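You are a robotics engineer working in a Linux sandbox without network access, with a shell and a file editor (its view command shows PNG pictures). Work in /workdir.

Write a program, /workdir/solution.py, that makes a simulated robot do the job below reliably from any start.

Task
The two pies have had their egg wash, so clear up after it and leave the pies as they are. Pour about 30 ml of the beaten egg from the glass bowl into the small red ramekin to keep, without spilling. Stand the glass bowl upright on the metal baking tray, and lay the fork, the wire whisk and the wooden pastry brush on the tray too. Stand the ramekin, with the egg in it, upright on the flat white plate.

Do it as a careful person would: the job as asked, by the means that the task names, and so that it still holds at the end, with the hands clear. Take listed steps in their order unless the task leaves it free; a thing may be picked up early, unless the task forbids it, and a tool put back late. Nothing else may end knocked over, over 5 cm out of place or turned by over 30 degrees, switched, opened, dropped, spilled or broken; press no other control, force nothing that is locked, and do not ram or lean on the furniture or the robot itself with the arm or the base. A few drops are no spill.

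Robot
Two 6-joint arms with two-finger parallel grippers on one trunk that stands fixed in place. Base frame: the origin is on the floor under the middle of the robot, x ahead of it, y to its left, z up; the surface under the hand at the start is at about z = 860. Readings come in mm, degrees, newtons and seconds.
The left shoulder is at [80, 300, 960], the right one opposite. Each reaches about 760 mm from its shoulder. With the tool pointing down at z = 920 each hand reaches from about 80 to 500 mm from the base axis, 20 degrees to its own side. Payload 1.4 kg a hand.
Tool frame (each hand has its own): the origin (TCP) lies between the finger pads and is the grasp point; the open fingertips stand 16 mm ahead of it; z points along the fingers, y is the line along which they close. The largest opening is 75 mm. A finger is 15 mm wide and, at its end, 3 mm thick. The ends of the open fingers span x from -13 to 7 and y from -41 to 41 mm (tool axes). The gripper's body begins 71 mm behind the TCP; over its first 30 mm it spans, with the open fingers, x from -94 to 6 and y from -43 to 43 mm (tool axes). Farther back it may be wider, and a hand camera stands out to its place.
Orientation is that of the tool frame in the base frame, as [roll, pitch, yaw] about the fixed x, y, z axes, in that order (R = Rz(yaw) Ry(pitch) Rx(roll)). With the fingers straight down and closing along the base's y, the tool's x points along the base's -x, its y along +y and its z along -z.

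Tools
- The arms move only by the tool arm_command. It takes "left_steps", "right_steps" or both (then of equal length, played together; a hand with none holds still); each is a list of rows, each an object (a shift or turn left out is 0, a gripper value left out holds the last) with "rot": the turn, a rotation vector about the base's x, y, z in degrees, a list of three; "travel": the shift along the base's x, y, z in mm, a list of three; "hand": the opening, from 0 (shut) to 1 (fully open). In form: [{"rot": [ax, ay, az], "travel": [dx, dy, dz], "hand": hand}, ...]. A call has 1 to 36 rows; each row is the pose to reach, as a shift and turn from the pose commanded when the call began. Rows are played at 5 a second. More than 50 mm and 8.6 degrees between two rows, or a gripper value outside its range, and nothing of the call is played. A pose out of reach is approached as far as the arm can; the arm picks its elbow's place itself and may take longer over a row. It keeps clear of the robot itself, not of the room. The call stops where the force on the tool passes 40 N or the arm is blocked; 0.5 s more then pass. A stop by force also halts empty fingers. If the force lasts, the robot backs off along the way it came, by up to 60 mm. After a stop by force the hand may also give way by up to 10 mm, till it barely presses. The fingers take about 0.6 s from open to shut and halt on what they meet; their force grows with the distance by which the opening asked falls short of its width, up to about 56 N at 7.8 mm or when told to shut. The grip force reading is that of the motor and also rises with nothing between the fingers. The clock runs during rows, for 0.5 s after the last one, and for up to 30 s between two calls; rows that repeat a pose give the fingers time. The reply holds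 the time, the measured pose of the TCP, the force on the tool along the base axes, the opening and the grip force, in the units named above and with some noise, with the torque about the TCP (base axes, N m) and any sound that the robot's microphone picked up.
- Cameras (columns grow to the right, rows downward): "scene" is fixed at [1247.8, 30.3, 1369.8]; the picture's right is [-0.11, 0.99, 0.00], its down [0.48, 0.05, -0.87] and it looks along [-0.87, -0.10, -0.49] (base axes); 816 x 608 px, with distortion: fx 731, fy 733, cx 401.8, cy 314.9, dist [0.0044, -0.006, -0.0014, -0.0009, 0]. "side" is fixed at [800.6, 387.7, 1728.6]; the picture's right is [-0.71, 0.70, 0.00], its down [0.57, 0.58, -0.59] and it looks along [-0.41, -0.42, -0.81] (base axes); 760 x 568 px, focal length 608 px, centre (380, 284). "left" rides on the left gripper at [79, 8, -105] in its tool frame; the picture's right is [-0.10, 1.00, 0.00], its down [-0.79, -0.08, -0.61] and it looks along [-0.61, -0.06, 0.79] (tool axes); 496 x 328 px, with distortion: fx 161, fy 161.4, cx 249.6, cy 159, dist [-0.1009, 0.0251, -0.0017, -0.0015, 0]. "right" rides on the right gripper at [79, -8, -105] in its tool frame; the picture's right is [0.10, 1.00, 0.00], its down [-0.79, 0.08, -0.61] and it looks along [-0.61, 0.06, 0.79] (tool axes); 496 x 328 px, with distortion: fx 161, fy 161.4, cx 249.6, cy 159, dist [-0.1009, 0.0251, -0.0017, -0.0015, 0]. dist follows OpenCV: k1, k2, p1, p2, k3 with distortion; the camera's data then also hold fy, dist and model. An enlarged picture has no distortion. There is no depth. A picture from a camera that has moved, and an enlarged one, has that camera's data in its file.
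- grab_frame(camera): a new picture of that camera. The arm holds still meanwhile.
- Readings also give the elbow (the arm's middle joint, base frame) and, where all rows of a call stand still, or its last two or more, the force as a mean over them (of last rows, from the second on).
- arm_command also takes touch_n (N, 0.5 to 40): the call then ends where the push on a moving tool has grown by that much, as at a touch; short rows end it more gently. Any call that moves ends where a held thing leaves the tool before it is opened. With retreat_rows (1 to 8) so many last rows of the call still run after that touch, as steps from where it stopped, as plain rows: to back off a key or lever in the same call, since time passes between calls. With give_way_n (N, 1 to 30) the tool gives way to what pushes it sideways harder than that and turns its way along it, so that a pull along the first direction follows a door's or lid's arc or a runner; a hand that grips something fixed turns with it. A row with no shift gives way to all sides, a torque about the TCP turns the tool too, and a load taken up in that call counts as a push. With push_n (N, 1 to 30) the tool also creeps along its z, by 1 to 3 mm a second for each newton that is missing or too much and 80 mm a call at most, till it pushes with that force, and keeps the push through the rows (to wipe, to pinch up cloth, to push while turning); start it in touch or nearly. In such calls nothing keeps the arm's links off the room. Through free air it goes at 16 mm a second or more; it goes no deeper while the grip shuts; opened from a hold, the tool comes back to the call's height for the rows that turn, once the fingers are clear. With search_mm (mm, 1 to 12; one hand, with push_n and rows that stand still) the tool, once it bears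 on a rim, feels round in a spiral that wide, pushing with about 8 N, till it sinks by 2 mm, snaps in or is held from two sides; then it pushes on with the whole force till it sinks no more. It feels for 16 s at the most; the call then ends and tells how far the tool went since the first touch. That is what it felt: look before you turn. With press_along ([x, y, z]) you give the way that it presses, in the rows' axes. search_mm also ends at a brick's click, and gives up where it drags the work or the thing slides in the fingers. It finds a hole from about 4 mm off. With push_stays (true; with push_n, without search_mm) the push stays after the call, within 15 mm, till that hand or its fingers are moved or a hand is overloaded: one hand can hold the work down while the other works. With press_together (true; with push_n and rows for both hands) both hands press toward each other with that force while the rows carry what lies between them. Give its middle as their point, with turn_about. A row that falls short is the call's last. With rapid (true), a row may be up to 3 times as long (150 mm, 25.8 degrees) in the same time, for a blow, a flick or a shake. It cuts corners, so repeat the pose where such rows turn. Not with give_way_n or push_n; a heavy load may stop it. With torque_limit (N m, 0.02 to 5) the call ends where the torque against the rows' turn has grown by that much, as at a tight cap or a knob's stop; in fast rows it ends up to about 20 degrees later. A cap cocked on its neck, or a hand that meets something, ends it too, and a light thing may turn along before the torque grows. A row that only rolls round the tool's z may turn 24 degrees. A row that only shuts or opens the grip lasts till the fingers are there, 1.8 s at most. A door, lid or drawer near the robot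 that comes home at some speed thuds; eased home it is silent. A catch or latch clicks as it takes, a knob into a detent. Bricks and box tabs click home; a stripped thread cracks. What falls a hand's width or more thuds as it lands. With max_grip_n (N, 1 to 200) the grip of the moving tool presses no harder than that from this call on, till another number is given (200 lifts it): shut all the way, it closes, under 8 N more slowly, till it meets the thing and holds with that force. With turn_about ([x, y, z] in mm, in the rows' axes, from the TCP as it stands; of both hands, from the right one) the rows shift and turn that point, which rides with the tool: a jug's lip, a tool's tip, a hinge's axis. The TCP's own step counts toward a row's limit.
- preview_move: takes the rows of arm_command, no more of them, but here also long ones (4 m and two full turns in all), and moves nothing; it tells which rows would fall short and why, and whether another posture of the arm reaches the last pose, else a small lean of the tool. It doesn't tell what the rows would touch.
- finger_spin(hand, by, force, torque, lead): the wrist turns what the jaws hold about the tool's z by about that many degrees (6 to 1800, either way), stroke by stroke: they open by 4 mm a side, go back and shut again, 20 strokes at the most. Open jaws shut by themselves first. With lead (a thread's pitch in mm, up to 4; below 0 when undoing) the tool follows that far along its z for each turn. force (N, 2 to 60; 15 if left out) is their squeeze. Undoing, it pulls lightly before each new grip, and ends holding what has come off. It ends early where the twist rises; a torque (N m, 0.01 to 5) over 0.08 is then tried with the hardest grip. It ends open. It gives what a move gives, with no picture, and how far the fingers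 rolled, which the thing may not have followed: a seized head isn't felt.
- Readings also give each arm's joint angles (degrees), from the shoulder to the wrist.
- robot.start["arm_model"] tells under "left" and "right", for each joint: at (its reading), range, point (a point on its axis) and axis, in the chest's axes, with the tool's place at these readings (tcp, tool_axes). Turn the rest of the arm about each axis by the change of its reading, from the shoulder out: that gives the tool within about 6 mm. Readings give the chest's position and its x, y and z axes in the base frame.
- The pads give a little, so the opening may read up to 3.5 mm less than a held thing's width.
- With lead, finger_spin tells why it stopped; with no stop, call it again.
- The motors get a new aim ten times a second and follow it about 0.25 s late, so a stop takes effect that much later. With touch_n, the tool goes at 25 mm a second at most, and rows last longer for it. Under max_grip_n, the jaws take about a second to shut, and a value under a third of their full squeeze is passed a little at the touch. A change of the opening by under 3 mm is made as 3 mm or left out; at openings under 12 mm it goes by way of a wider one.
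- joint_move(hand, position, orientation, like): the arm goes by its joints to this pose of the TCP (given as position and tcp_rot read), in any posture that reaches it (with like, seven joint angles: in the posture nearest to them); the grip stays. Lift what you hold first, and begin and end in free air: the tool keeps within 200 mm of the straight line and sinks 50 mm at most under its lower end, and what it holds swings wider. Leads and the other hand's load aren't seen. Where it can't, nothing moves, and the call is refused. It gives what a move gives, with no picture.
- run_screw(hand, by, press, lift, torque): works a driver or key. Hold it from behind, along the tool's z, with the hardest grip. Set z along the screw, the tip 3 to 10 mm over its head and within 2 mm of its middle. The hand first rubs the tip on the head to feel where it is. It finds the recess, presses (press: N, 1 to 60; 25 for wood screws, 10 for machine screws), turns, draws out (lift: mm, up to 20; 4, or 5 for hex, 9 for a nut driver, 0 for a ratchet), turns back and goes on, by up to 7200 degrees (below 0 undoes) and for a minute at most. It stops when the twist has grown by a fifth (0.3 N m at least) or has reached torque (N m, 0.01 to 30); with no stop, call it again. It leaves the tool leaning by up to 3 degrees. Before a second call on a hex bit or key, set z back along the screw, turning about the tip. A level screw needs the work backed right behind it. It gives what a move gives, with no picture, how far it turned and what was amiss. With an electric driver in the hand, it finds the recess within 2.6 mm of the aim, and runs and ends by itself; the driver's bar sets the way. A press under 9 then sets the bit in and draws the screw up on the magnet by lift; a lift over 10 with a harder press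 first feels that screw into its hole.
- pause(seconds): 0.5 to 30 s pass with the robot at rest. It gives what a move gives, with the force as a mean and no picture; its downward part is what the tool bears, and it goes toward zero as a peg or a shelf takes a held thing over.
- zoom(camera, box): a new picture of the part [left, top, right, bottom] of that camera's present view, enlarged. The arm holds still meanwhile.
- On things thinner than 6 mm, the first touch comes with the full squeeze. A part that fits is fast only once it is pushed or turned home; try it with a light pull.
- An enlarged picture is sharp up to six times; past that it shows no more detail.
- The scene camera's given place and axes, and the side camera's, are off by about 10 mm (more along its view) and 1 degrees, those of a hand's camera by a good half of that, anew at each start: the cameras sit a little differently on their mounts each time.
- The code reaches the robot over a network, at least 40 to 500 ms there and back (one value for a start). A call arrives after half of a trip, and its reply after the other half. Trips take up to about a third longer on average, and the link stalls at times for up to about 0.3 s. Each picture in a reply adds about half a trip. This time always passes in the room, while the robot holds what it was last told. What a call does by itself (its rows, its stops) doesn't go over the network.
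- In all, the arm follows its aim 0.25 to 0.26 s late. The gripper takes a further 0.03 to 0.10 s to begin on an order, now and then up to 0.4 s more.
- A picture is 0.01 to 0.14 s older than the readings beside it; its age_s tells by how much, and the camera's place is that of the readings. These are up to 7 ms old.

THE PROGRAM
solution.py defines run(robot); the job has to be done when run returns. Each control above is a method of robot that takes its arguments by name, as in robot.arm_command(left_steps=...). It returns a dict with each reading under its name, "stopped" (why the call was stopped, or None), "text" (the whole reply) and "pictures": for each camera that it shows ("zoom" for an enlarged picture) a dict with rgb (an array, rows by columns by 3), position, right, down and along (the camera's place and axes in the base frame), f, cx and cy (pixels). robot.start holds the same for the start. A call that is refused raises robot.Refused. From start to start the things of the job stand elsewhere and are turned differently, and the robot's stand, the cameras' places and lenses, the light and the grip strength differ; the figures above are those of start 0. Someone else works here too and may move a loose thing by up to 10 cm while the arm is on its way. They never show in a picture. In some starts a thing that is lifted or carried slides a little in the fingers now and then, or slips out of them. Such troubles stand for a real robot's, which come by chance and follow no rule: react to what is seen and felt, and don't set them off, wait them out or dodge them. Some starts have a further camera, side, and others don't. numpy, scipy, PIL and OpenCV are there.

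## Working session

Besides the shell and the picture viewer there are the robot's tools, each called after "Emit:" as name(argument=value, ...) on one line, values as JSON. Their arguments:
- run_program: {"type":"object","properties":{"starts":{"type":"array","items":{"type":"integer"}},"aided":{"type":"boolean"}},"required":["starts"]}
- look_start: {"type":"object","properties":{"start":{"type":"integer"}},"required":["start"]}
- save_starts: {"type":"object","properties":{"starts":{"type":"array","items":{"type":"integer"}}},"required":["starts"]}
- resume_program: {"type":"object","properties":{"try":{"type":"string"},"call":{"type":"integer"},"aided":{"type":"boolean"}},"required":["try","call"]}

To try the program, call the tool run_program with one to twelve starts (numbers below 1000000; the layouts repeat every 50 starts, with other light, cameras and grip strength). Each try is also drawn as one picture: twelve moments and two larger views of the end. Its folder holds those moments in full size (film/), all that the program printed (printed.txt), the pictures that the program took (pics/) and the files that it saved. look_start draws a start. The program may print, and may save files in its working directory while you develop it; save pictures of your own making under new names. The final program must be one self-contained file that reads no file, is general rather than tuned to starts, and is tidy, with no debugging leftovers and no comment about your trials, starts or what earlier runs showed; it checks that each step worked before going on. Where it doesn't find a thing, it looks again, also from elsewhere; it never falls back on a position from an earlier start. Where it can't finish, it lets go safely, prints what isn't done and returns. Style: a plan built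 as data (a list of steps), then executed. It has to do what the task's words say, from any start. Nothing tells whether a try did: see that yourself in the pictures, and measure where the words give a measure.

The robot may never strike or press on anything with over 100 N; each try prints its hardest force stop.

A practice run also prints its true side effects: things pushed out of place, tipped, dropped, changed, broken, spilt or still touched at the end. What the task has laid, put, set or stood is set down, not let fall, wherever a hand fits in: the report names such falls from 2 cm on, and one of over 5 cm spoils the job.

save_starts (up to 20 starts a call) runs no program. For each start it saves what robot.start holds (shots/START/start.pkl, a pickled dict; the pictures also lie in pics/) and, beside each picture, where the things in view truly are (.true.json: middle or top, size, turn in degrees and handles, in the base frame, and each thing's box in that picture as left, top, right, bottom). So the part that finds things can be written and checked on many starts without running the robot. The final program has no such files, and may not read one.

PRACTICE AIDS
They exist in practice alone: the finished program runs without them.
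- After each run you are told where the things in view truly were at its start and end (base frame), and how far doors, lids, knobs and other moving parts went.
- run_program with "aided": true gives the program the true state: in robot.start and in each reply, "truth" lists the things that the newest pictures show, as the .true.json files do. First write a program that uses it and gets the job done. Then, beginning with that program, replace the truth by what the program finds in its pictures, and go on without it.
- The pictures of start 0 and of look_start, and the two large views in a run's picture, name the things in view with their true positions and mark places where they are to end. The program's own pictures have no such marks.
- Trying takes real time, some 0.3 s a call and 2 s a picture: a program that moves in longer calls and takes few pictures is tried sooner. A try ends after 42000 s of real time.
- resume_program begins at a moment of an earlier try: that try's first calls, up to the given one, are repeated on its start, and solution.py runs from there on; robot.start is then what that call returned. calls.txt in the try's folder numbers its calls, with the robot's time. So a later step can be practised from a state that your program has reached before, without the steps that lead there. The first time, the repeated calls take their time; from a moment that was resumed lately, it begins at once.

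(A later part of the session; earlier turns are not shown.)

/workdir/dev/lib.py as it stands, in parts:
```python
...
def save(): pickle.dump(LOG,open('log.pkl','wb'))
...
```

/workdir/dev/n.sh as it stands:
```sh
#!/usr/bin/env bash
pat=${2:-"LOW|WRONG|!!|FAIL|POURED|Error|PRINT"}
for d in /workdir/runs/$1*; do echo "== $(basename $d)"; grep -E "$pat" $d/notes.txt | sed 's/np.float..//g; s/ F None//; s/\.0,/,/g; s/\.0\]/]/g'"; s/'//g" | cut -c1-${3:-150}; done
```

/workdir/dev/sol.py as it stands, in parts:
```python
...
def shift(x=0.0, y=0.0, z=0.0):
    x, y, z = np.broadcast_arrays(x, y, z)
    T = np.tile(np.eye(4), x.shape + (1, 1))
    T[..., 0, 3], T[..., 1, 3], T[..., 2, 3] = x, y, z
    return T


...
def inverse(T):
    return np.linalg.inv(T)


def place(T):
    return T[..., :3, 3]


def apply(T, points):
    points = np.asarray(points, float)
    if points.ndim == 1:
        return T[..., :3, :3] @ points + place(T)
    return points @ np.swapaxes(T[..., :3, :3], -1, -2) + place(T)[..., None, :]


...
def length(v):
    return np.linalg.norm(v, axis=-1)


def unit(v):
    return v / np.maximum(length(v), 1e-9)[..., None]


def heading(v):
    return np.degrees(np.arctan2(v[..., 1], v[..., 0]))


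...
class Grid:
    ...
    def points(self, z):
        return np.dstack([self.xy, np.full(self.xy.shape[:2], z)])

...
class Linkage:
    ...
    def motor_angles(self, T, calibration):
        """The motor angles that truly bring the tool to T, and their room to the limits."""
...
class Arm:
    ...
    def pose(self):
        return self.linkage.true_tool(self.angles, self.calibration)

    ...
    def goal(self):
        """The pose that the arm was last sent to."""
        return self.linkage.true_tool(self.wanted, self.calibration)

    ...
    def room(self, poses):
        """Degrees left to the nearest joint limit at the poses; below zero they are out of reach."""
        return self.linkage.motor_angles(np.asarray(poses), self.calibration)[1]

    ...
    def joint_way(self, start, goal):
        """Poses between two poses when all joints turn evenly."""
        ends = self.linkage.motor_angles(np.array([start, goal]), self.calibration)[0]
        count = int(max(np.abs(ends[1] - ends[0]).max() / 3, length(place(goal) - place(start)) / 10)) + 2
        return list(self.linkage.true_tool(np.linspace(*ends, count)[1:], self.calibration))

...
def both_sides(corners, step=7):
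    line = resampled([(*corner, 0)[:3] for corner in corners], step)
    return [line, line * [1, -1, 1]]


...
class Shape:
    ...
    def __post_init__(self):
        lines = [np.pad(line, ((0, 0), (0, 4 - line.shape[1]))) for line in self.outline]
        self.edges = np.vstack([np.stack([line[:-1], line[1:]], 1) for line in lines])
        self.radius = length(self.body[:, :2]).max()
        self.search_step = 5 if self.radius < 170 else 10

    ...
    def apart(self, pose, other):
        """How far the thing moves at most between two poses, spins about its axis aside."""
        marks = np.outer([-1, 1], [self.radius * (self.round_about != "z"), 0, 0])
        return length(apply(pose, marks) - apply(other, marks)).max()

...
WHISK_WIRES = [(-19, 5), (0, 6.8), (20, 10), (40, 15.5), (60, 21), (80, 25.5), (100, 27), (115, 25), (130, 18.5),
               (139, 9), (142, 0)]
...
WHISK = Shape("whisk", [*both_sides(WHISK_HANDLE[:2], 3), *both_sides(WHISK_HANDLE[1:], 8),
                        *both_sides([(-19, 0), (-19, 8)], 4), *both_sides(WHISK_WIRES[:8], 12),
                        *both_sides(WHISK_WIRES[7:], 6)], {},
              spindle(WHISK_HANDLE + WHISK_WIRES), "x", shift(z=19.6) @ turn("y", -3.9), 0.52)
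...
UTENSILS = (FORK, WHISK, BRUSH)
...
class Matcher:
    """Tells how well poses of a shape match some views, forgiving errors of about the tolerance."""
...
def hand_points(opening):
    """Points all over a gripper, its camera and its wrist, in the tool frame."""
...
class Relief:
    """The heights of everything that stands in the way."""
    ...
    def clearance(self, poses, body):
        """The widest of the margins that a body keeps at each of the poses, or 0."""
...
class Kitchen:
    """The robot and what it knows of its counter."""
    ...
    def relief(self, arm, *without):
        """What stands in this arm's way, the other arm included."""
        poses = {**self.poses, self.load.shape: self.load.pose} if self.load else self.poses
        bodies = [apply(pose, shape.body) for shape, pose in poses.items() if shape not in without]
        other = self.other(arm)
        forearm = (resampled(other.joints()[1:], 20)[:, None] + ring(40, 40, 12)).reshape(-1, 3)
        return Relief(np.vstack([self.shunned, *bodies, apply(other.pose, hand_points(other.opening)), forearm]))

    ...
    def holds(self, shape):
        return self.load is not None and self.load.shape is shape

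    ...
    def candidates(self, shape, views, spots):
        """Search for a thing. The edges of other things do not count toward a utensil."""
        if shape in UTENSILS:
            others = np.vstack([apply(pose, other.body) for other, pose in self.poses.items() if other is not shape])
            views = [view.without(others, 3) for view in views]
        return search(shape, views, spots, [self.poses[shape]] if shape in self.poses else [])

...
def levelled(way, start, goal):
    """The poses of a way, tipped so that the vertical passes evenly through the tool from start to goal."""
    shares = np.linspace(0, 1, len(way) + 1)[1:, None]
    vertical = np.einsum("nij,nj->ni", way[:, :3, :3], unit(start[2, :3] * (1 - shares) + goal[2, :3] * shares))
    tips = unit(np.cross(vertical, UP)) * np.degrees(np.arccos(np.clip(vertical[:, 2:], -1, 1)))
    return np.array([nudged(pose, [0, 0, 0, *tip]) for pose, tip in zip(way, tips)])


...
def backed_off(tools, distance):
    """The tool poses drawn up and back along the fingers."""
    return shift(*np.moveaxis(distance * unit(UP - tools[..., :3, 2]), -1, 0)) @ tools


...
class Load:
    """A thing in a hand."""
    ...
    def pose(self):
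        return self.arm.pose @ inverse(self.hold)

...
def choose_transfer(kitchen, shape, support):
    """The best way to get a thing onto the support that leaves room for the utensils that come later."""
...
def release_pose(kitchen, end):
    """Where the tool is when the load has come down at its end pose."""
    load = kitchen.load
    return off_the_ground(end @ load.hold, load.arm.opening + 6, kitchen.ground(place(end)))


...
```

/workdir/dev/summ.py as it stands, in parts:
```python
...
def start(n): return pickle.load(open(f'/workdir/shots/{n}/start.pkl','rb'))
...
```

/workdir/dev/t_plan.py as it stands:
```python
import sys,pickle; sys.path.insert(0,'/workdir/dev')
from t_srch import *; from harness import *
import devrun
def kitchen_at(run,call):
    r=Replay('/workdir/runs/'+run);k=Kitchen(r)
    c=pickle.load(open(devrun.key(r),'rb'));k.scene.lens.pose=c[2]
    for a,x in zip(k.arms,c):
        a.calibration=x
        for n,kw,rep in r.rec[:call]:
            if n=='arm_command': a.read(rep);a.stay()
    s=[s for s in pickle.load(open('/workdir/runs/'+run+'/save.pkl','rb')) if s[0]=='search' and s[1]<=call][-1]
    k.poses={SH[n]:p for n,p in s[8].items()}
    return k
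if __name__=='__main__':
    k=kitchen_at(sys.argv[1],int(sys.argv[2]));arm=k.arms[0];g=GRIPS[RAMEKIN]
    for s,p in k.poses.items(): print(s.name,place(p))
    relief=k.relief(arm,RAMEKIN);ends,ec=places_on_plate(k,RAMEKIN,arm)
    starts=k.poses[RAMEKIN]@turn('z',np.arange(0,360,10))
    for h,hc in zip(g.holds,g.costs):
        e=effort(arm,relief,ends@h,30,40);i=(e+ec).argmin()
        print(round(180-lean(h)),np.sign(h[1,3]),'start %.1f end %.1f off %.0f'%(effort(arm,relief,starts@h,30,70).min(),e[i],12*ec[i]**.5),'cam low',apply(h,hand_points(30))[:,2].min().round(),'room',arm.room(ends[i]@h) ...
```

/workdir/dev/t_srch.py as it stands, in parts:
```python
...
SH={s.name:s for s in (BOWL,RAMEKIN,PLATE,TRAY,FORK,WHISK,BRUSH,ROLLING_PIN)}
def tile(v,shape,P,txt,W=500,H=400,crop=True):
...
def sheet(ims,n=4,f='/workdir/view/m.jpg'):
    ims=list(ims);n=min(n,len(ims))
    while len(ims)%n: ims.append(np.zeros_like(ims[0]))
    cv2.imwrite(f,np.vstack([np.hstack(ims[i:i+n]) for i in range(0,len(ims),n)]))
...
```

Emit:
run_program(starts=[2,4,6,9,10,12,13,41], aided=true)

```text
start 2: the program ran to its end; ended at 360 s after 278 calls; force stops 0; side effects: none; picture: runs/016_start2/film.png
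truly, at the start (base frame, mm): glass bowl middle [391.0, 293.0, 887.0], turned 176.0 degrees; ramekin middle [508.0, 135.0, 883.0], turned -26.0 degrees; baking sheet top [620.0, -152.0, 864.0], turned -89.0 degrees; fork middle [352.0, -92.0, 866.0], turned -90.0 degrees; whisk middle [440.0, -150.0, 887.0], turned 90.0 degrees; pastry brush middle [371.0, 101.0, 869.0], turned -87.0 degrees; side plate middle [750.0, 160.0, 870.0], turned 90.0 degrees; rolling pin middle [659.0, 330.0, 881.0], turned -15.0 degrees; flour bag middle [627.0, -421.0, 946.0], turned 134.0 degrees; baking tray middle [620.0, -152.0, 869.0], turned -89.0 degrees; dough ball middle [588.0, -533.0, 884.0]; frying pan middle [721.0, 645.0, 903.0], turned 70.0 degrees; pastry trimmings middle [712.0, -506.0, 876.0]
truly, at the end (base frame, mm): glass bowl middle [575.0, -38.0, 891.0], turned 167.0 degrees; ramekin middle [738.0, 165.0, 889.0], turned -53.0 degrees; baking sheet top [620.0, -152.0, 864.0], turned -90.0 degrees; fork middle [619.0, -289.0, 870.0], turned -179.0 degrees; whisk middle [439.0, -149.0, 887.0], turned 90.0 degrees; pastry brush middle [654.0, -194.0, 873.0], turned -134.0 degrees; side plate middle [750.0, 160.0, 870.0], turned 90.0 degrees

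start 4: the program ran to its end; ended at 380 s after 278 calls; force stops 0; side effects: none; picture: runs/016_start4/film.png
truly, at the start (base frame, mm): glass bowl middle [387.0, 285.0, 887.0], turned -154.0 degrees; ramekin middle [580.0, 70.0, 883.0], turned 90.0 degrees; baking sheet top [630.0, -200.0, 864.0], turned 90.0 degrees; fork middle [370.0, -185.0, 866.0], turned 90.0 degrees; whisk middle [440.0, -200.0, 887.0], turned 90.0 degrees; pastry brush middle [371.0, 51.0, 869.0], turned -87.0 degrees; side plate middle [750.0, 110.0, 870.0], turned 90.0 degrees; baking tray middle [630.0, -200.0, 869.0], turned 90.0 degrees; flour bag middle [627.0, -471.0, 946.0], turned 134.0 degrees; rolling pin middle [659.0, 280.0, 881.0], turned -15.0 degrees; dough ball middle [588.0, -583.0, 884.0]; frying pan middle [721.0, 595.0, 903.0], turned 70.0 degrees; pastry trimmings middle [712.0, -556.0, 876.0]
truly, at the end (base frame, mm): glass bowl middle [589.0, -96.0, 891.0], turned -153.0 degrees; ramekin middle [737.0, 104.0, 889.0], turned 159.0 degrees; baking sheet top [630.0, -203.0, 864.0], turned 90.0 degrees; fork middle [600.0, -261.0, 870.0], turned -105.0 degrees; whisk middle [663.0, -227.0, 889.0], turned 75.0 degrees; pastry brush middle [546.0, -256.0, 873.0], turned 90.0 degrees; side plate middle [750.0, 110.0, 870.0], turned 90.0 degrees

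start 6: the program ran to its end; ended at 395 s after 268 calls; force stops 0; side effects: none; picture: runs/016_start6/film.png
truly, at the start (base frame, mm): glass bowl middle [421.0, 217.0, 887.0], turned 90.0 degrees; ramekin middle [530.0, 120.0, 883.0], turned 90.0 degrees; baking sheet top [580.0, -150.0, 864.0], turned 90.0 degrees; fork middle [324.0, -113.0, 866.0], turned 85.0 degrees; whisk middle [390.0, -150.0, 887.0], turned 90.0 degrees; pastry brush middle [321.0, 101.0, 869.0], turned -87.0 degrees; side plate middle [700.0, 160.0, 870.0], turned 90.0 degrees; flour bag middle [577.0, -421.0, 946.0], turned 134.0 degrees; rolling pin middle [609.0, 330.0, 881.0], turned -15.0 degrees; baking tray middle [580.0, -150.0, 869.0], turned 90.0 degrees; dough ball middle [538.0, -533.0, 884.0]; pastry trimmings middle [662.0, -506.0, 876.0]
truly, at the end (base frame, mm): glass bowl middle [527.0, -35.0, 891.0], turned 56.0 degrees; ramekin middle [694.0, 157.0, 889.0], turned 150.0 degrees; baking sheet top [580.0, -150.0, 864.0], turned 90.0 degrees; fork middle [579.0, -291.0, 870.0], turned -1.0 degrees; whisk middle [630.0, -135.0, 891.0], turned 73.0 degrees; pastry brush middle [542.0, -177.0, 873.0], turned -120.0 degrees; side plate middle [700.0, 160.0, 870.0], turned 90.0 degrees; flour bag middle [577.0, -421.0, 946.0], turned 134.0 degrees

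start 9: the program ran to its end; ended at 447 s after 266 calls; force stops 0; side effects: none; picture: runs/016_start9/film.png
truly, at the start (base frame, mm): glass bowl middle [346.0, 287.0, 887.0], turned -175.0 degrees; ramekin middle [530.0, 120.0, 883.0], turned 90.0 degrees; baking sheet top [580.0, -150.0, 864.0], turned 90.0 degrees; fork middle [320.0, -135.0, 866.0], turned 90.0 degrees; whisk middle [393.0, -139.0, 887.0], turned -90.0 degrees; pastry brush middle [321.0, 101.0, 869.0], turned -87.0 degrees; side plate middle [700.0, 160.0, 870.0], turned 90.0 degrees; rolling pin middle [609.0, 330.0, 881.0], turned -15.0 degrees; flour bag middle [577.0, -421.0, 946.0], turned 134.0 degrees; baking tray middle [580.0, -150.0, 869.0], turned 90.0 degrees; dough ball middle [538.0, -533.0, 884.0]; frying pan middle [671.0, 645.0, 903.0], turned 70.0 degrees; pastry trimmings middle [662.0, -506.0, 876.0]
truly, at the end (base frame, mm): glass bowl middle [528.0, -36.0, 891.0], turned 149.0 degrees; ramekin middle [693.0, 159.0, 889.0], turned 149.0 degrees; baking sheet top [580.0, -150.0, 864.0], turned 90.0 degrees; fork middle [512.0, -206.0, 870.0], turned -90.0 degrees; whisk middle [646.0, -135.0, 891.0], turned 88.0 degrees; pastry brush middle [584.0, -176.0, 873.0], turned -105.0 degrees; side plate middle [700.0, 160.0, 870.0], turned 90.0 degrees; flour bag middle [577.0, -421.0, 946.0], turned 134.0 degrees

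start 10: the program ran to its end; ended at 360 s after 271 calls; force stops 0; side effects: none; picture: runs/016_start10/film.png
truly, at the start (base frame, mm): glass bowl middle [407.0, 192.0, 887.0], turned -90.0 degrees; ramekin middle [529.0, 139.0, 883.0], turned 92.0 degrees; baking sheet top [580.0, -150.0, 864.0], turned 90.0 degrees; fork middle [312.0, -156.0, 866.0], turned -105.0 degrees; whisk middle [390.0, -150.0, 887.0], turned 90.0 degrees; pastry brush middle [321.0, 101.0, 869.0], turned -87.0 degrees; side plate middle [700.0, 160.0, 870.0], turned 90.0 degrees; flour bag middle [577.0, -421.0, 946.0], turned 134.0 degrees; rolling pin middle [609.0, 330.0, 881.0], turned -15.0 degrees; baking tray middle [580.0, -150.0, 869.0], turned 90.0 degrees; dough ball middle [538.0, -533.0, 884.0]; pastry trimmings middle [662.0, -506.0, 876.0]
truly, at the end (base frame, mm): glass bowl middle [530.0, -36.0, 891.0], turned -122.0 degrees; ramekin middle [697.0, 156.0, 889.0], turned 65.0 degrees; baking sheet top [580.0, -150.0, 864.0], turned 90.0 degrees; fork middle [514.0, -219.0, 870.0], turned -104.0 degrees; whisk middle [643.0, -133.0, 889.0], turned 88.0 degrees; pastry brush middle [585.0, -190.0, 873.0], turned -105.0 degrees; side plate middle [700.0, 160.0, 870.0], turned 90.0 degrees; flour bag middle [577.0, -421.0, 946.0], turned 134.0 degrees

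start 12: the program ran to its end; ended at 440 s after 263 calls; force stops 0; side effects: none; picture: runs/016_start12/film.png
truly, at the start (base frame, mm): glass bowl middle [421.0, 217.0, 887.0], turned 90.0 degrees; ramekin middle [530.0, 120.0, 883.0], turned 90.0 degrees; baking sheet top [580.0, -150.0, 864.0], turned 90.0 degrees; fork middle [317.0, -141.0, 866.0], turned -94.0 degrees; whisk middle [390.0, -150.0, 887.0], turned 90.0 degrees; pastry brush middle [321.0, 101.0, 869.0], turned -87.0 degrees; side plate middle [700.0, 160.0, 870.0], turned 90.0 degrees; flour bag middle [577.0, -421.0, 946.0], turned 134.0 degrees; rolling pin middle [609.0, 330.0, 881.0], turned -15.0 degrees; baking tray middle [580.0, -150.0, 869.0], turned 90.0 degrees; dough ball middle [538.0, -533.0, 884.0]; pastry trimmings middle [662.0, -506.0, 876.0]
truly, at the end (base frame, mm): glass bowl middle [531.0, -40.0, 891.0], turned 55.0 degrees; ramekin middle [699.0, 161.0, 889.0], turned 86.0 degrees; baking sheet top [580.0, -150.0, 864.0], turned 90.0 degrees; fork middle [594.0, -214.0, 870.0], turned -149.0 degrees; whisk middle [578.0, -140.0, 891.0], turned 44.0 degrees; pastry brush middle [580.0, -288.0, 873.0], turned 180.0 degrees; side plate middle [700.0, 160.0, 870.0], turned 90.0 degrees; flour bag middle [577.0, -421.0, 946.0], turned 134.0 degrees; dough ball middle [538.0, -533.0, 884.0]

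start 13: the program ran to its end; ended at 433 s after 272 calls; force stops 0; side effects: none; picture: runs/016_start13/film.png
truly, at the start (base frame, mm): glass bowl middle [421.0, 217.0, 887.0], turned 90.0 degrees; ramekin middle [530.0, 120.0, 883.0], turned 90.0 degrees; baking sheet top [580.0, -150.0, 864.0], turned 90.0 degrees; fork middle [320.0, -135.0, 866.0], turned 90.0 degrees; whisk middle [387.0, -174.0, 887.0], turned 92.0 degrees; pastry brush middle [321.0, 101.0, 869.0], turned -87.0 degrees; side plate middle [700.0, 160.0, 870.0], turned 90.0 degrees; flour bag middle [577.0, -421.0, 946.0], turned 134.0 degrees; rolling pin middle [609.0, 330.0, 881.0], turned -15.0 degrees; baking tray middle [580.0, -150.0, 869.0], turned 90.0 degrees; dough ball middle [538.0, -533.0, 884.0]; pastry trimmings middle [662.0, -506.0, 876.0]
truly, at the end (base frame, mm): glass bowl middle [528.0, -32.0, 891.0], turned 58.0 degrees; ramekin middle [699.0, 169.0, 889.0], turned 99.0 degrees; baking sheet top [580.0, -150.0, 864.0], turned 90.0 degrees; fork middle [592.0, -278.0, 870.0], turned 15.0 degrees; whisk middle [578.0, -127.0, 891.0], turned 44.0 degrees; pastry brush middle [579.0, -223.0, 873.0], turned -150.0 degrees; side plate middle [700.0, 160.0, 870.0], turned 90.0 degrees; flour bag middle [577.0, -421.0, 946.0], turned 134.0 degrees

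start 41: the program ran to its end; ended at 75 s after 66 calls; force stops 0; side effects: none; picture: runs/016_start41/film.png
truly, at the start (base frame, mm): glass bowl middle [430.0, 218.0, 887.0], turned -179.0 degrees; ramekin middle [550.0, 27.0, 883.0], turned -108.0 degrees; baking sheet top [680.0, -250.0, 864.0], turned 90.0 degrees; fork middle [403.0, -270.0, 866.0], turned -97.0 degrees; whisk middle [492.0, -272.0, 887.0], turned 89.0 degrees; pastry brush middle [421.0, 1.0, 869.0], turned -87.0 degrees; side plate middle [800.0, 60.0, 870.0], turned 90.0 degrees; baking tray middle [680.0, -250.0, 869.0], turned 90.0 degrees; rolling pin middle [709.0, 230.0, 881.0], turned -15.0 degrees; flour bag middle [677.0, -521.0, 946.0], turned 134.0 degrees
truly, at the end (base frame, mm): glass bowl middle [430.0, 218.0, 887.0], turned -179.0 degrees; ramekin middle [550.0, 27.0, 883.0], turned -108.0 degrees; baking sheet top [680.0, -250.0, 864.0], turned 90.0 degrees; fork middle [403.0, -270.0, 866.0], turned -97.0 degrees; whisk middle [492.0, -272.0, 887.0], turned 89.0 degrees; pastry brush middle [421.0, 1.0, 869.0], turned -87.0 degrees; side plate middle [800.0, 60.0, 870.0], turned 90.0 degrees
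```

```bash
cd /workdir; bash dev/n.sh 016 "WRONG|!!|POURED|Error|PRINT|survey"
```

```text
== 016_start10
[48] survey [124 131 186 267  60  33 195  18  36  98 160 214 209 165  57  53 154  22  38  97  43  39  23  56]
[64] search plate 3 scene 23808 [0.72, 0.4, 0.39]  [714.7 155.5 860. ] 0 err 15 WRONG 3s
[271] POURED [54.6 30.8 24.2] 30.4 clock 355.7
== 016_start12
[48] survey [123 146 172 331  89  26 319  31  10  94 185 184 228 150  64  46 113  21  51 111  51  42  35   8]
[263] POURED [47.  24.4 17.1] 29.9 clock 430.3
== 016_start13
[48] survey [ 73  76 132 259  64   8 175   1   5  75 153 228 189 145  67  33 105  20  46  97  54  28  11  24]
[272] POURED [51.4 28.5 21.3] 30.1 clock 423.8
== 016_start2
[20] search rolling pin 3 scene 5952 [0.47, 0.47, 0.47]  [737.5 314.8 881. ] 165 err 71 WRONG 4s
[142] PRINT Trouble: the right hand has no free way.
[151] PRINT Trouble: the right hand has no free way.
[160] PRINT Trouble: the right hand has no free way.
[169] PRINT Trouble: the right hand has no free way.
[178] PRINT Trouble: the right hand has no free way.
[246] search ramekin 1 hand 400 [0.28, 0.27, 0.26] LOW [535.5 146.4 860. ] 0 err 21 WRONG 0s
[278] PRINT Not done: lay the whisk on the tray.
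[278] POURED [47.4 25.6 17.8] 29.6 clock 355.0
== 016_start4
[48] survey [ 70  75 100 231  98 209 137  14 264  62  94 133  85  89  40 138  71  18  70  65  43  55  29  32]
[64] search rolling pin 3 scene 5952 [0.6, 0.6, 0.6]  [645.7 287.  881. ] 166 err 18 WRONG 12s
[193] search whisk 1 scene 64 [0.63, 0.45, 0.4]  [ 672.2 -234.   883.6] 79 err 18 WRONG 0s
[274] search whisk 1 scene 64 [0.62, 0.58, 0.38]  [ 671.9 -234.1  883.6] 79 err 18 WRONG 0s
[278] POURED [46.1 30.3 12.4] 33.7 clock 375.6
== 016_start41
[20] search whisk 2 hand 11160 [0.53, 0.42, 0.41]  [522.8 303.7 879.6] -2 err 735 WRONG 7s
[20] PRINT Trouble: no hand reaches both the glass bowl and a free place on the baking tray.
[30] PRINT Trouble: no hand reaches both the glass bowl and a free place on the baking tray.
[39] PRINT Trouble: no hand reaches both the glass bowl and a free place on the baking tray.
[46] search fork 1 scene 64 [0.75, 0.6, 0.56]  [ 418.8 -275.9  860. ] -105 err 21 WRONG 2s
[48] PRINT Trouble: no hand reaches both the glass bowl and a free place on the baking tray.
[57] PRINT Trouble: no hand reaches both the glass bowl and a free place on the baking tray.
[64] search fork 1 scene 64 [0.74, 0.64, 0.57]  [ 418.9 -275.6  860. ] -105 err 21 WRONG 2s
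[66] PRINT Not done: pour 30 ml of egg into the ramekin.
[66] PRINT Not done: stand the glass bowl on the tray.
[66] PRINT Not done: lay the fork on the tray.
[66] PRINT Not done: lay the whisk on the tray.
[66] PRINT Not done: lay the pastry brush on the tray.
[66] PRINT Not done: stand the ramekin on the plate.
[66] POURED [] [] clock 72.2
== 016_start6
[48] survey [ 77  74 109 272  53  15 196   3   9  64 145 171 194 170  43  30  68  20  36 100  16  39  24  32]
[64] search baking tray 3 scene 5952 [0.63, 0.63, 0.47]  [ 597.5 -146.5  860. ] -90 err 18 WRONG 11s
[64] search plate 3 scene 23808 [0.7, 0.39, 0.33]  [714.9 164.4 860. ] 0 err 16 WRONG 3s
[64] search whisk 2 hand 11160 [0.49, 0.46, 0.44] LOW [454.8 406.9 879.6] -3 err 709 WRONG 13s
[268] POURED [59.5 35.  29.1] 30.4 clock 387.7
== 016_start9
[48] survey [ 76  57  94 359  72  25 252  25   5  52 147 206 189 159  62  32 111  18  43 110  14  45  29  32]
[64] search whisk 2 hand 11160 [0.48, 0.47, 0.47] LOW [329.6 403.3 879.6] -179 err 712 WRONG 6s
[266] POURED [45.7 22.6 15.5] 30.3 clock 437.6
```

```bash
cd /workdir && bash dev/n.sh 016_start2 "choose" | head -6; bash dev/n.sh 016_start4 "bowl|egg|tip" 170 | sed -n 5,30p;  cat > dev/t_x.py <<'P'
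from t_plan import *
import time
k=kitchen_at('016_start2',142)
r=choose_transfer(k,WHISK,TRAY);arm=r.load.arm;goal=backed_off(r.start@r.load.hold,HOVER)
print(r.cost,place(goal),arm.room(goal),arm.linkage.motor_angles(goal,arm.calibration)[0],arm.angles)
w=np.array(arm.joint_way(arm.goal,goal));print(arm.room(w).round(),w[:,2,3].round())
w[:,2,3]=np.linspace(arm.goal[2,3],goal[2,3],len(w)+1)[1:];print(arm.room(w).round())
P
cd dev && python3 t_x.py
```

```text
== 016_start2
[80] choose glass bowl left cost 1.0 lean 41/41 end [575.9 -35.  864. ] -14 room 18 0s
[96] choose fork right cost 1.3 lean 32/32 end [ 619.9 -286.7  864. ] -180 room 17 4s
[127] choose whisk right cost 1.9 lean 20/25 end [ 674.6 -118.3  883.6] 75 room 8 2s
[151] choose whisk right cost 1.1 lean 20/25 end [ 674.7 -118.4  883.6] 75 room 8 1s
[160] choose whisk right cost 1.0 lean 20/25 end [ 674.7 -118.3  883.6] 75 room 8 1s
[80]    move3 glass bowl open 3.8 lag [ 0.5 -1.5 -0.2] F [-1.5, 1, 4.4] lean 0 (err, [4, 1, -1], tilt, 3, z, 889.0)
[81]    move7 glass bowl open 3.8 lag [-0.7 -0.5 -0.1] F [-0.4, -0.8, -5.3] lean 1 (err, [4, 1, 1], tilt, 2, z, 905.0)
[83]    check glass bowl open 3.8 lag [-0.7 -0.5 -0.1] lean 1 (err, [4, 1, 1], tilt, 2, z, 905.0)
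[84]    move21 glass bowl open 3.8 lag [-1.8 -0.1  2.2] F [-15.5, 2.9, -6.6] lean 0 (err, [4, 1, 2], tilt, 2, z, 953.0)
[85]    move5 glass bowl open 3.8 lag [-1.8 -1.1  3.5] F [4.5, -0.6, -0.5] lean 0 (err, [4, 1, 3], tilt, 2, z, 943.0)
[88]    check glass bowl open 3.8 lag [-0.9  0.3 -1.1] lean 0 (err, [5, 2, 2], tilt, 2, z, 939.0)
[90] egg ((46.065514369113124), (0.7667472))
[90] tip -23 50.6 [46.1]
[91]    move15 glass bowl open 3.8 lag [-0.6  0.  -5.2] F [7, -2.1, -0.3] lean 35 (err, [4, 1, 2], tilt, 34, z, 945.0)
[96]    move26 glass bowl open 3.8 lag [-1.1 -1.2 -4.5] F [2, -0.7, -2.5] lean 50 (err, [4, 1, 1], tilt, 49, z, 950.0)
[98]    move20 glass bowl open 3.8 lag [1.7 0.6 5.8] F [-1.6, 0, -1] lean 1 (err, [5, 3, 2], tilt, 2, z, 946.0)
[105]    check glass bowl open 3.8 lag [ 0.4 -0.5 -3.9] lean 0 (err, [5, 3, 3], tilt, 2, z, 936.0)
[107] egg ((30.341816622342982), (0.7835252))
[107] tip -23 57.3 [46.1 30.3]
[108]    move17 glass bowl open 3.4 lag [-1.5 -1.  -4.2] F [-1.6, 1.7, -4.3] lean 40 (err, [2, 1, 1], tilt, 39, z, 947.0)
[113]    move29 glass bowl open 2.9 lag [ 0.3 -1.2  1.3] F [8.4, -4.8, 0.4] lean 57 (err, [1, 0, 2], tilt, 58, z, 956.0)
[115]    move23 glass bowl open 2.9 lag [3.1 0.2 7.9] F [4.2, -0.9, 1.2] lean 1 (err, [2, 4, 4], tilt, 7, z, 946.0)
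[120]    check glass bowl open 2.9 lag [0.1 0.1 1.5] lean 0 (err, [2, 3, 5], tilt, 6, z, 939.0)
[122] egg ((12.37679489097254), (0.7628901))
[123] choose glass bowl left cost 0.7 lean 41/41 end [583.5 -85.  864. ] 0 room 13 0s
[124]    move16 glass bowl open 2.1 lag [-0.3 -3.5 -0.3] F [-1.3, 2.1, -2.1] lean 0 (err, [4, 2, 18], tilt, 5, z, 893.0)
[127]    check glass bowl open 2.1 lag [ 0.3  0.2 -0.1] lean 0 (err, [6, 6, 18], tilt, 5, z, 893.0)
[129]    move7 glass bowl open 1.9 lag [ 6.8 -4.8 18.1] F [5.2, -3, 1.7] lean 3 (err, [4, 7, 17], tilt, 7, z, 894.0)
[131]    move3 glass bowl open 11.1 lag [ 3.7 -2.4 15.2] F [0, -0.1, 0.9] lean 2 (err, [-1, 8, 15], tilt, 0, z, 891.0)
[136] search glass bowl 1 scene 64 [0.7, 0.33]  [595.  -93.2 864. ] 0 err 2  0s
[270] search glass bowl 1 scene 64 [0.7]  [595.  -93.2 864. ] 0 err 2  0s
1.1546938775510203 [ 451.2 -217.5  948.2] 18.1989174391275 [ 11.1  24.2  81.3  69.8  73.1 -80. ] [ 0.8 27.6 95.6 56.5 71.6 88.8]
[31. 31. 31. 31. 30. 30. 30. 30. 29. 29. 29. 29. 28. 28. 28. 28. 28. 27. 27. 27. 27. 26. 26. 26. 26. 25. 25. 25. 25. 24. 24. 24. 24. 24. 23. 23. 23. 23. 22. 22. 22. 22. 21. 21. 21. 21. 21. 20. 20.
 20. 20. 19. 19. 19. 19. 18. 18.] [897. 899. 900. 901. 902. 903. 905. 906. 907. 908. 909. 910. 910. 911. 912. 913. 914. 914. 915. 916. 916. 917. 918. 918. 919. 920. 920. 921. 922. 922. 923. 923. 924. 925. 925. 926. 927. 928. 928.
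 929. 930. 931. 932. 933. 934. 935. 936. 937. 938. 939. 940. 941. 943. 944. 945. 947. 948.]
[31. 31. 31. 31. 31. 31. 30. 30. 30. 30. 29. 29. 29. 29. 28. 28. 28. 28. 27. 27. 27. 27. 26. 26. 26. 25. 25. 25. 25. 24. 24. 24. 23. 23. 23. 22. 22. 22. 22. 21. 21. 21. 21. 20. 20. 20. 20. 20. 19.
 19. 19. 19. 19. 19. 18. 18. 18.]
```

```bash
cd /workdir && cat >> dev/t_plan.py <<'P'
def with_load(k,run,call):
    s=[s for s in pickle.load(open('/workdir/runs/'+run+'/save.pkl','rb')) if s[0]=='inhand' and s[1]<=call][-1]
    arm=min(k.arms,key=lambda a:length(place(a.pose)-place(s[4])))
    k.load=Load(SH[s[2]],arm,inverse(s[5][0])@s[4]);return arm
def shun(k):
    tray, cells = apply(k.poses[TRAY], TRAY.body), Relief.GRID.points(TABLE_Z).reshape(-1, 3)
    beside = (cells[:, 0] > tray[:, 0].min() + 25) & (cells[:, 1] < tray[:, 1].min() - 8)
    behind = (cells[:, 0] > tray[:, 0].max()) & (cells[:, 1] < tray[:, 1].max())
    k.shunned = np.vstack([cells[beside] + 180 * UP, cells[behind] + 50 * UP])
P
cat > dev/t_x.py <<'P'
from t_plan import *
k=kitchen_at('016_start2',142);arm=with_load(k,'016_start2',142);shun(k)
r=choose_transfer(k,WHISK,TRAY);goal=shift(z=20)@release_pose(k,r.end);start=arm.goal
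print(place(start),place(goal),arm.room(goal),arm.linkage.motor_angles(goal,arm.calibration)[0],arm.angles)
body=np.vstack([hand_points(arm.opening),k.load.body]);relief=k.relief(arm,WHISK)
for bend,rise in itertools.product((0,70,140),(0,24,48,72)):
    ends = [shift(z=max(min(start[2, 3], goal[2, 3]) + rise - pose[2, 3], 0)) @ pose for pose in (start, goal)]
    across = np.array(arm.joint_way(*ends));shares = np.linspace(0, 1, len(across) + 1)[1:]
    across[:, 2, 3] = np.interp(shares, (0, 1), [end[2, 3] for end in ends])
    across[:, :2, 3] += bend * np.sin(np.pi * shares)[:, None] * unit(OPEN_SPACE - across[:, :2, 3])
    a0=arm.room(across).min();across = levelled(across, *ends)
    print(bend,rise,round(a0),arm.room(across).round()[::2],relief.clearance(across,body)[::2])
P
cd dev && python3 t_x.py
```

```text
[ 450.1 -200.4  896. ] [ 659.8 -170.7  904.3] 8.1709218265309 [  5.5  59.2  41.   57.1  78.2 109.8] [ 0.8 27.6 95.6 56.5 71.6 88.8]
0 0 8 [28. 27. 25. 23. 21. 19. 17. 15. 13. 11.  9.] [12  0  0  0  0  0  0  0  0  0 12]
0 24 7 [27. 27. 25. 23. 21. 19. 17. 15. 13. 11.  9.] [18  6  0  0  0  0  0  0  0  0 12]
0 48 0 [22. 22. 22. 22. 21. 19. 16. 14. 11.  8.  4.  0.] [18 12  6  6  6  6  6  6  6  6 12 18]
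0 72 -4 [16. 17. 17. 17. 17. 17. 14. 11.  9.  6.  2. -4.] [18 18 18 18 18 18 18 18 18 18 18 18]
70 0 8 [27. 23. 19. 16. 14. 12. 11. 10. 10.  9.  9.] [12  6  0  0  0  0  0  0  0  0  3]
70 24 7 [27. 23. 19. 16. 14. 12. 11. 10. 10.  9.  9.] [18 18 12  6  0  0  0  0  0  0  3]
70 48 0 [23. 23. 20. 17. 15. 13. 12. 11. 10.  9.  9.  0.] [18 18 18 12  6  6  6  6  6  6  6 18]
70 72 -4 [17. 20. 20. 17. 15. 13. 12. 11. 10. 10.  9.  5.] [18 18 18 18 18 18 18 18 18 18 18 18]
140 0 4 [26. 19. 13.  9.  6.  4.  4.  5.  6.  7.  8.] [18 18 18 18 12  6  0  0  0  0  0]
140 24 4 [26. 19. 13.  9.  6.  4.  4.  5.  6.  7.  8.] [18 18 18 18 18 12  6  0  0  0  0]
140 48 0 [24. 20. 14. 10.  7.  5.  4.  5.  6.  7.  8.  0.] [18 18 18 18 18 18 18  6  6  6  6 18]
140 72 -4 [18. 20. 15. 10.  7.  5.  4.  4.  5.  6.  7.  8.] [18 18 18 18 18 18 18 18 18 18 18 18]
```

```bash
cd /workdir && cat > dev/t_x.py <<'P'
from t_srch import *
ims=[]
for run in ('016_start41','016_start6','016_start9'):
    s=[s for s in pickle.load(open('/workdir/runs/'+run+'/save.pkl','rb')) if s[0]=='search' and s[2]=='whisk']
    for v in s[0][3]: ims.append(tile(v,WHISK,s[0][5],run+str(s[0][6][:2].round(2)),W=560,H=330,crop=False))
    ims.append(tile(s[0][3][1],WHISK,[s[0][7]],'true',W=560,H=330))
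sheet(ims,3)
P
cd dev && python3 t_x.py
```

```text
(no output)
```

View /workdir/view/m.jpg

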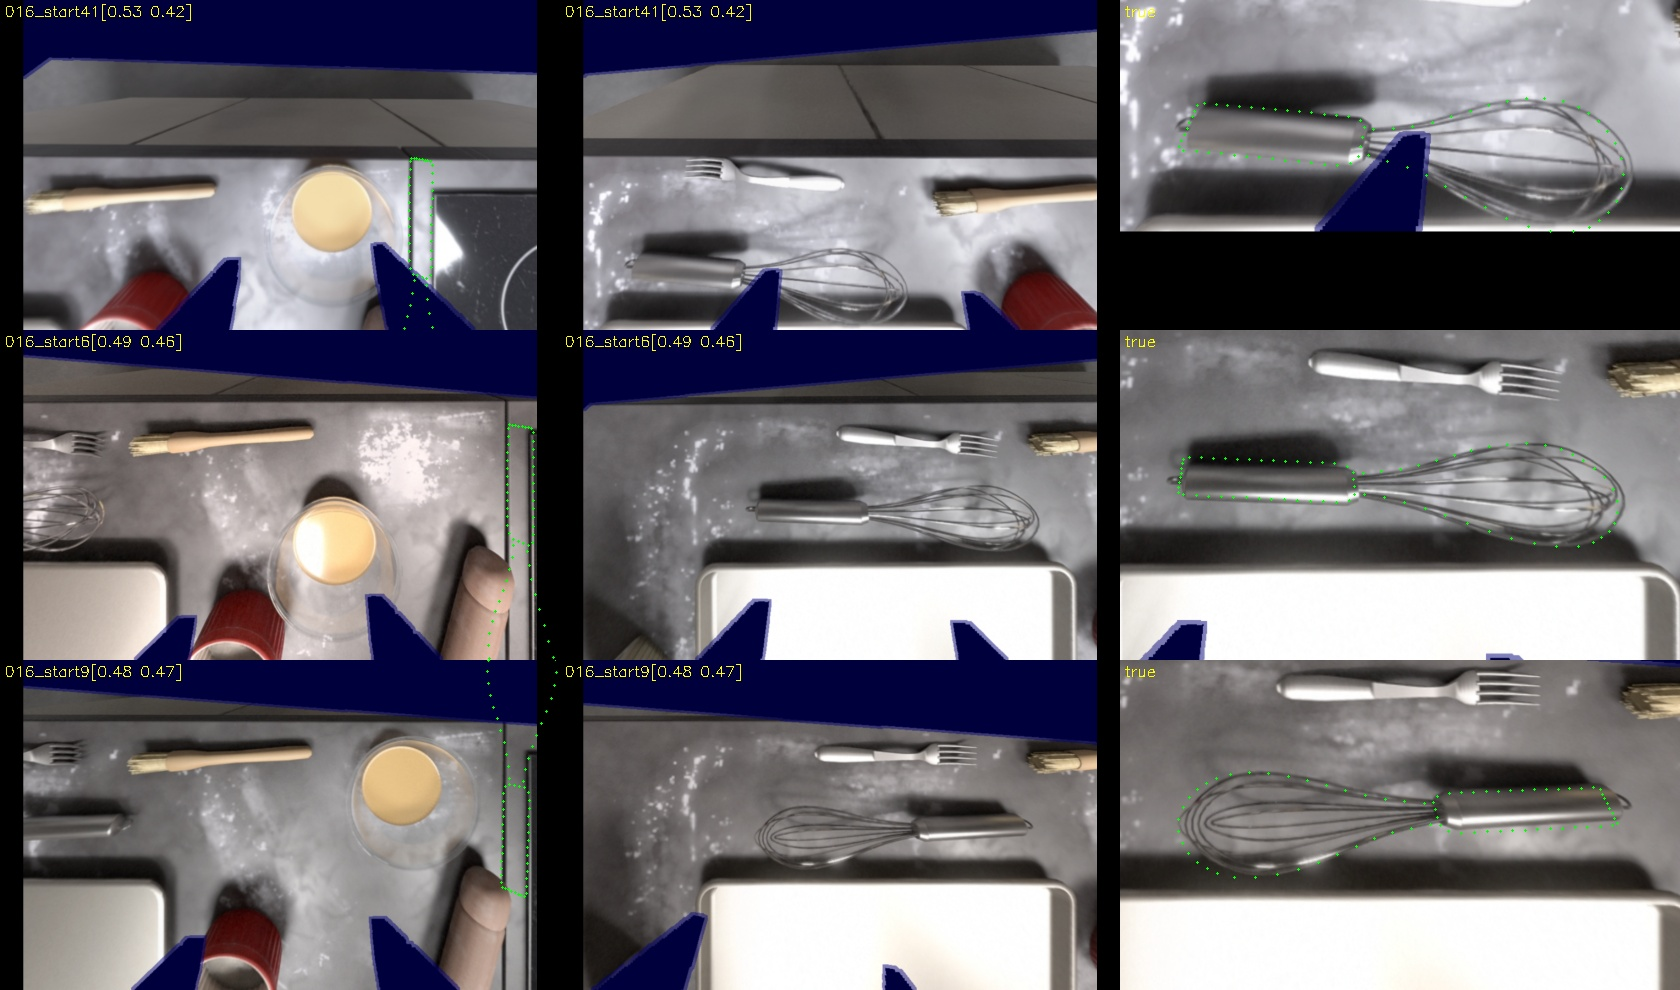

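```bash
cd /workdir && cat > dev/bench.py <<'P'
"""offline benchmark of recognition on saved searches"""
import sys,glob,os,time; sys.path.insert(0,'/workdir/dev')
os.environ['OMP_NUM_THREADS']='1';os.environ['OPENBLAS_NUM_THREADS']='1'
from t_srch import *
import sol
cv2.setNumThreads(1)
np.set_printoptions(suppress=True,precision=2,linewidth=220)
def index(run):
    d='/workdir/cache/srch/'+run
    if not os.path.exists(d):
        os.makedirs(d)
        for i,s in enumerate(pickle.load(open(f'/workdir/runs/{run}/save.pkl','rb'))):
            if s[0]=='search':
                size=(s[4][1]-s[4][0])[:2].max();kind=('global' if size>400 else ('scene' if s[3][0].pose[0,3]>900 else 'hand')+('' if size<150 else 'W'))
                pickle.dump(s,open(f'{d}/{s[2].split()[-1]}_{kind}_{s[1]}_{i}.pkl','wb'))
def files(runs,name,kind):
    out=[]
    for r in runs:
        for d in sorted(glob.glob(f'/workdir/runs/{r}*')):
            index(os.path.basename(d));out+=sorted(glob.glob(f'/workdir/cache/srch/{os.path.basename(d)}/{name}_{kind}_*'))
    return out
def setup(f,grow=0):
    s=pickle.load(open(f,'rb'));k=Kitchen.__new__(Kitchen);k.poses={SH[n]:p for n,p in s[8].items()};k.load=None
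    sh=SH[s[2]];return s,k,sh,k.spots(sh,s[4][0,:2]-grow,s[4][1,:2]+1+grow)
GROW=[0]
def one(f):
    s,k,sh,spots=setup(f,GROW[0]);P,m=k.candidates(sh,s[3],spots);T=s[7] if s[7] is not None else s[5][0]
    e=np.array([sh.apart(T,p) if sh in UTENSILS else length(place(T)-place(p)) for p in P])
    return m[e<22].max(initial=0),m[e>=22].max(initial=0),m[e>=60].max(initial=0)
def bench(runs,name,kind,tag='',grow=0):
    import multiprocessing as mp
    F=files(runs,name,kind);GROW[0]=grow;t=time.time()
    with mp.get_context('fork').Pool(2) as p: R=np.array(p.map(one,F,1))
    g=R[:,0]-R[:,1];o=np.argsort(R[:,0])
    print(f'{tag} {name} {kind} n={len(F)} true min',np.sort(R[:,0])[:3],'med %.2f'%np.median(R[:,0]),'false max',np.sort(R[:,1])[-2:],'far',np.sort(R[:,2])[-2:],'gap',np.sort(g)[:3],'/'.join(F[o[0]].split('/')[-2:])[:-4],'%.0fs'%(time.time()-t),flush=True)
    return F,R
def reshape(sh,**kw):
    for k,v in kw.items(): setattr(sh,k,v)
    sh.__post_init__()
P
cat > dev/t_x.py <<'P'
from bench import *
runs=['015','016']
def go(tag):
    bench(runs,'whisk','global',tag);bench(runs,'whisk','hand',tag);bench(runs,'whisk','scene',tag,40)
go('base')
base=list(WHISK.outline)
def wires(shares,step): return [l for s in shares for l in both_sides([(x,r*s) for x,r in WHISK_WIRES[1:8]],step)]
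reshape(WHISK,outline=base+wires((.2,.55,.85),12));go('mer3')
P
cd dev && python3 t_x.py
```

```text
base whisk global n=12 true min [0.4  0.41 0.47] med 0.50 false max [0.5  0.53] far [0.5  0.53] gap [-0.12 -0.1  -0.01] 016_start6/whisk_global_64_6 33s
base whisk hand n=22 true min [0.39 0.41 0.41] med 0.46 false max [0.46 0.53] far [0.46 0.46] gap [0.03 0.04 0.06] 016_start9/whisk_hand_175_37 3s
base whisk scene n=20 true min [0.45 0.46 0.5 ] med 0.58 false max [0.49 0.5 ] far [0.45 0.45] gap [0.08 0.08 0.09] 016_start12/whisk_scene_189_42 4s
mer3 whisk global n=12 true min [0.41 0.5  0.51] med 0.53 false max [0.45 0.45] far [0.34 0.38] gap [0.05 0.1  0.11] 016_start41/whisk_global_20_6 39s
mer3 whisk hand n=22 true min [0.33 0.36 0.41] med 0.45 false max [0.43 0.45] far [0.41 0.42] gap [-0.02  0.01  0.06] 015_start3/whisk_hand_124_31 4s
mer3 whisk scene n=20 true min [0.49 0.54 0.55] med 0.60 false max [0.54 0.54] far [0.42 0.45] gap [0.07 0.08 0.08] 015_start0/whisk_scene_198_46 5s
```

```bash
cd /workdir && cat > dev/t_show.py <<'P'
from bench import *
def show(f,W=560,H=330,rank=(0,),edges=True):
    s,k,sh,spots=setup(f);P,m=k.candidates(sh,s[3],spots);v=s[3][-1];out=[]
    for r in rank: out.append(tile(v,sh,P[r:],'/'.join(f.split('/')[-2:])[4:-4]+' %.2f'%m[r],W,H))
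    if edges:
        e=Matcher(sh,[v],place(P[0]),.7).maps[0][0];w=copy.copy(v)
        w.rgb=cv2.cvtColor(np.dstack([(heading(e)%360)/2,np.full(e.shape[:2],200),255*length(e)**1.33]).astype(np.uint8),cv2.COLOR_HSV2RGB);out.append(tile(w,sh,P,'',W,H))
    return out
P
cat > dev/t_x.py <<'P'
from t_show import *
c='/workdir/cache/srch/'
sheet([i for f in ('016_start9/whisk_hand_175_37','015_start3/whisk_hand_124_31','016_start6/whisk_global_64_6') for i in show(c+f+'.pkl',rank=(0,1))][:6],3)
P
cd dev && python3 t_x.py
```

```text
(no output)
```

View /workdir/view/m.jpg

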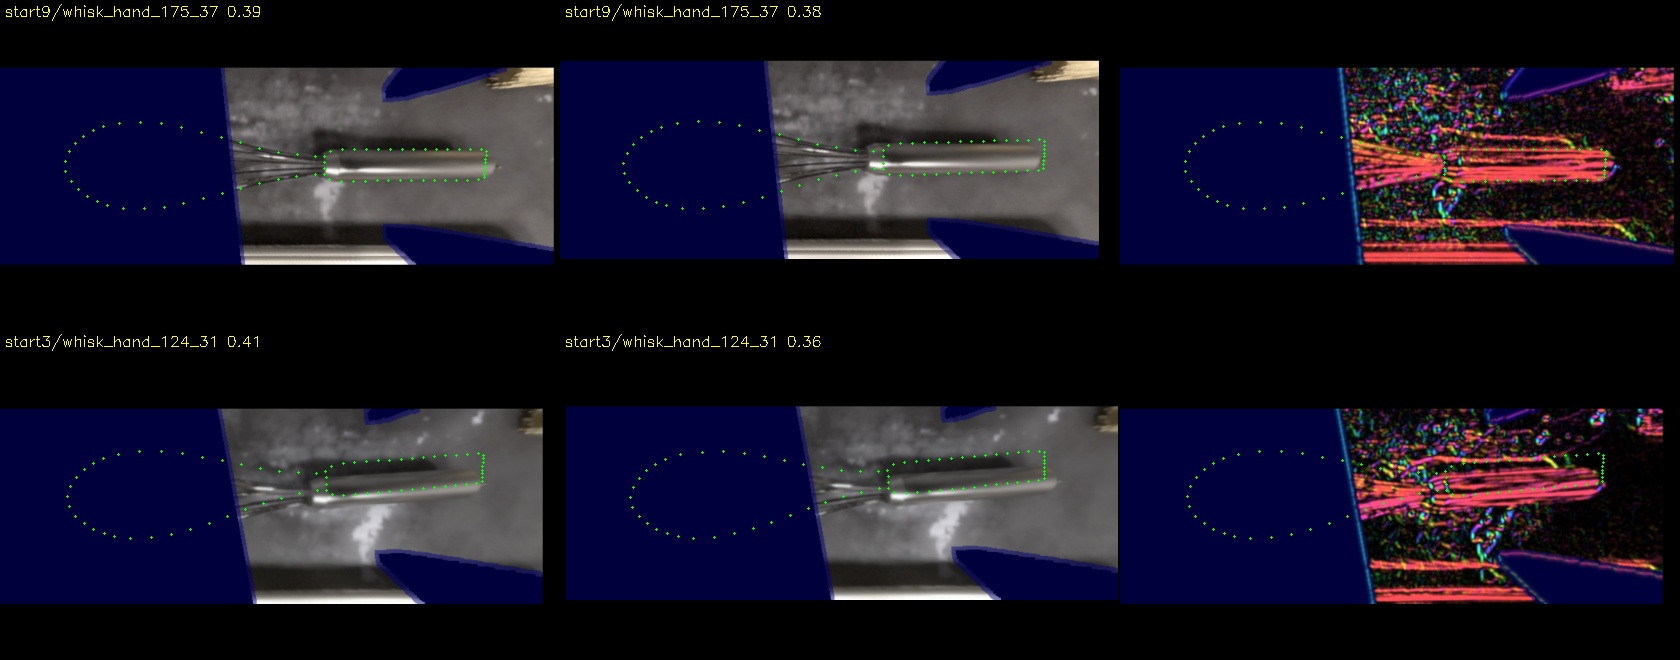

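```bash
cd /workdir && cat > dev/t_x.py <<'P'
from bench import *
runs=['015','016']
def lateral(name):
    F=files(runs,name,'hand');F.sort(key=lambda f:(f.split('/')[-2],int(f.split('_')[-2])));out=[]
    for f in F:
        s,k,sh,spots=setup(f);P,m=k.candidates(sh,s[3],spots)
        out.append([*apply(inverse(s[7])@P[0],GRIPS[sh].holds[0][:3,3]*[1,0,0])[:2],m[0]*100])
    print(np.array(out).T.round().astype(int))
def go(tag):
    bench(runs,'whisk','global',tag);bench(runs,'whisk','hand',tag);bench(runs,'whisk','scene',tag,40);lateral('whisk')
base=list(WHISK.outline)
def wires(shares,step,n=8): return [l for s in shares for l in both_sides([(x,r*s) for x,r in WHISK_WIRES[1:n]],step)]
lateral('whisk')
reshape(WHISK,outline=base+wires((.25,.72),10,7)+both_sides([(-130,4),(-26,4)],10));go('mer2+h')
reshape(WHISK,outline=base+wires((.2,.55,.85),10,7)+both_sides([(x-4,r*.85) for x,r in WHISK_WIRES[6:]],6)+both_sides([(-130,4),(-26,4)],10));go('mer3+cap+h')
P
cd dev && python3 t_x.py
```

```text
[[-50 -49 -54 -53 -56 -67 -54 -54 -54 -56 -52 -49 -48 -46 -55 -54 -56 -55 -55 -55 -58 -58]
 [ -3  -3  -2  -2  -1  -9  -1  -1   1   0  -4  -4   1   1  -2  -2  -5  -5  -4  -5  -2  -2]
 [ 45  42  56  50  41  41  47  44  43  46  50  44  46  44  59  58  54  49  52  50  43  39]]
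mer2+h whisk global n=12 true min [0.47 0.52 0.53] med 0.57 false max [0.4  0.41] far [0.39 0.4 ] gap [0.07 0.14 0.15] 016_start41/whisk_global_20_6 42s
mer2+h whisk hand n=22 true min [0.41 0.42 0.43] med 0.48 false max [0.44 0.45] far [0.44 0.45] gap [0.05 0.07 0.07] 015_start0/whisk_hand_120_31 5s
mer2+h whisk scene n=20 true min [0.47 0.47 0.47] med 0.65 false max [0.56 0.58] far [0.49 0.49] gap [0.09 0.11 0.11] 015_start0/whisk_scene_198_46 6s
[[-50 -50 -54 -53 -61 -65 -54 -54 -55 -57 -52 -53 -49 -46 -56 -54 -56 -55 -55 -55 -58 -67]
 [ -2  -1  -2  -2  -1  -1  -1  -1   1   0  -3  -3   2   2  -2  -1  -5  -5  -4  -4  -1  -3]
 [ 42  41  63  55  45  44  55  48  47  43  48  44  46  47  68  61  59  51  61  59  48  49]]
mer3+cap+h whisk global n=12 true min [0.42 0.49 0.5 ] med 0.52 false max [0.41 0.42] far [0.38 0.38] gap [0.06 0.1  0.11] 016_start41/whisk_global_20_6 47s
mer3+cap+h whisk hand n=22 true min [0.39 0.39 0.4 ] med 0.45 false max [0.43 0.45] far [0.41 0.42] gap [0.05 0.06 0.06] 015_start0/whisk_hand_120_31 5s
mer3+cap+h whisk scene n=20 true min [0.48 0.51 0.52] med 0.59 false max [0.53 0.54] far [0.43 0.44] gap [0.08 0.11 0.12] 015_start0/whisk_scene_198_46 7s
[[-65 -63 -54 -53 -61 -66 -57 -58 -63 -66 -52 -64 -53 -63 -66 -54 -57 -55 -58 -56 -67 -67]
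 [ -2  -3  -2  -2  -1  -1  -1  -1   1   0  -4  -4   2   1  -2  -2  -5  -5  -5  -5  -1  -3]
 [ 39  39  54  50  43  41  50  46  42  41  44  40  42  41  56  54  53  47  52  51  45  47]]
```

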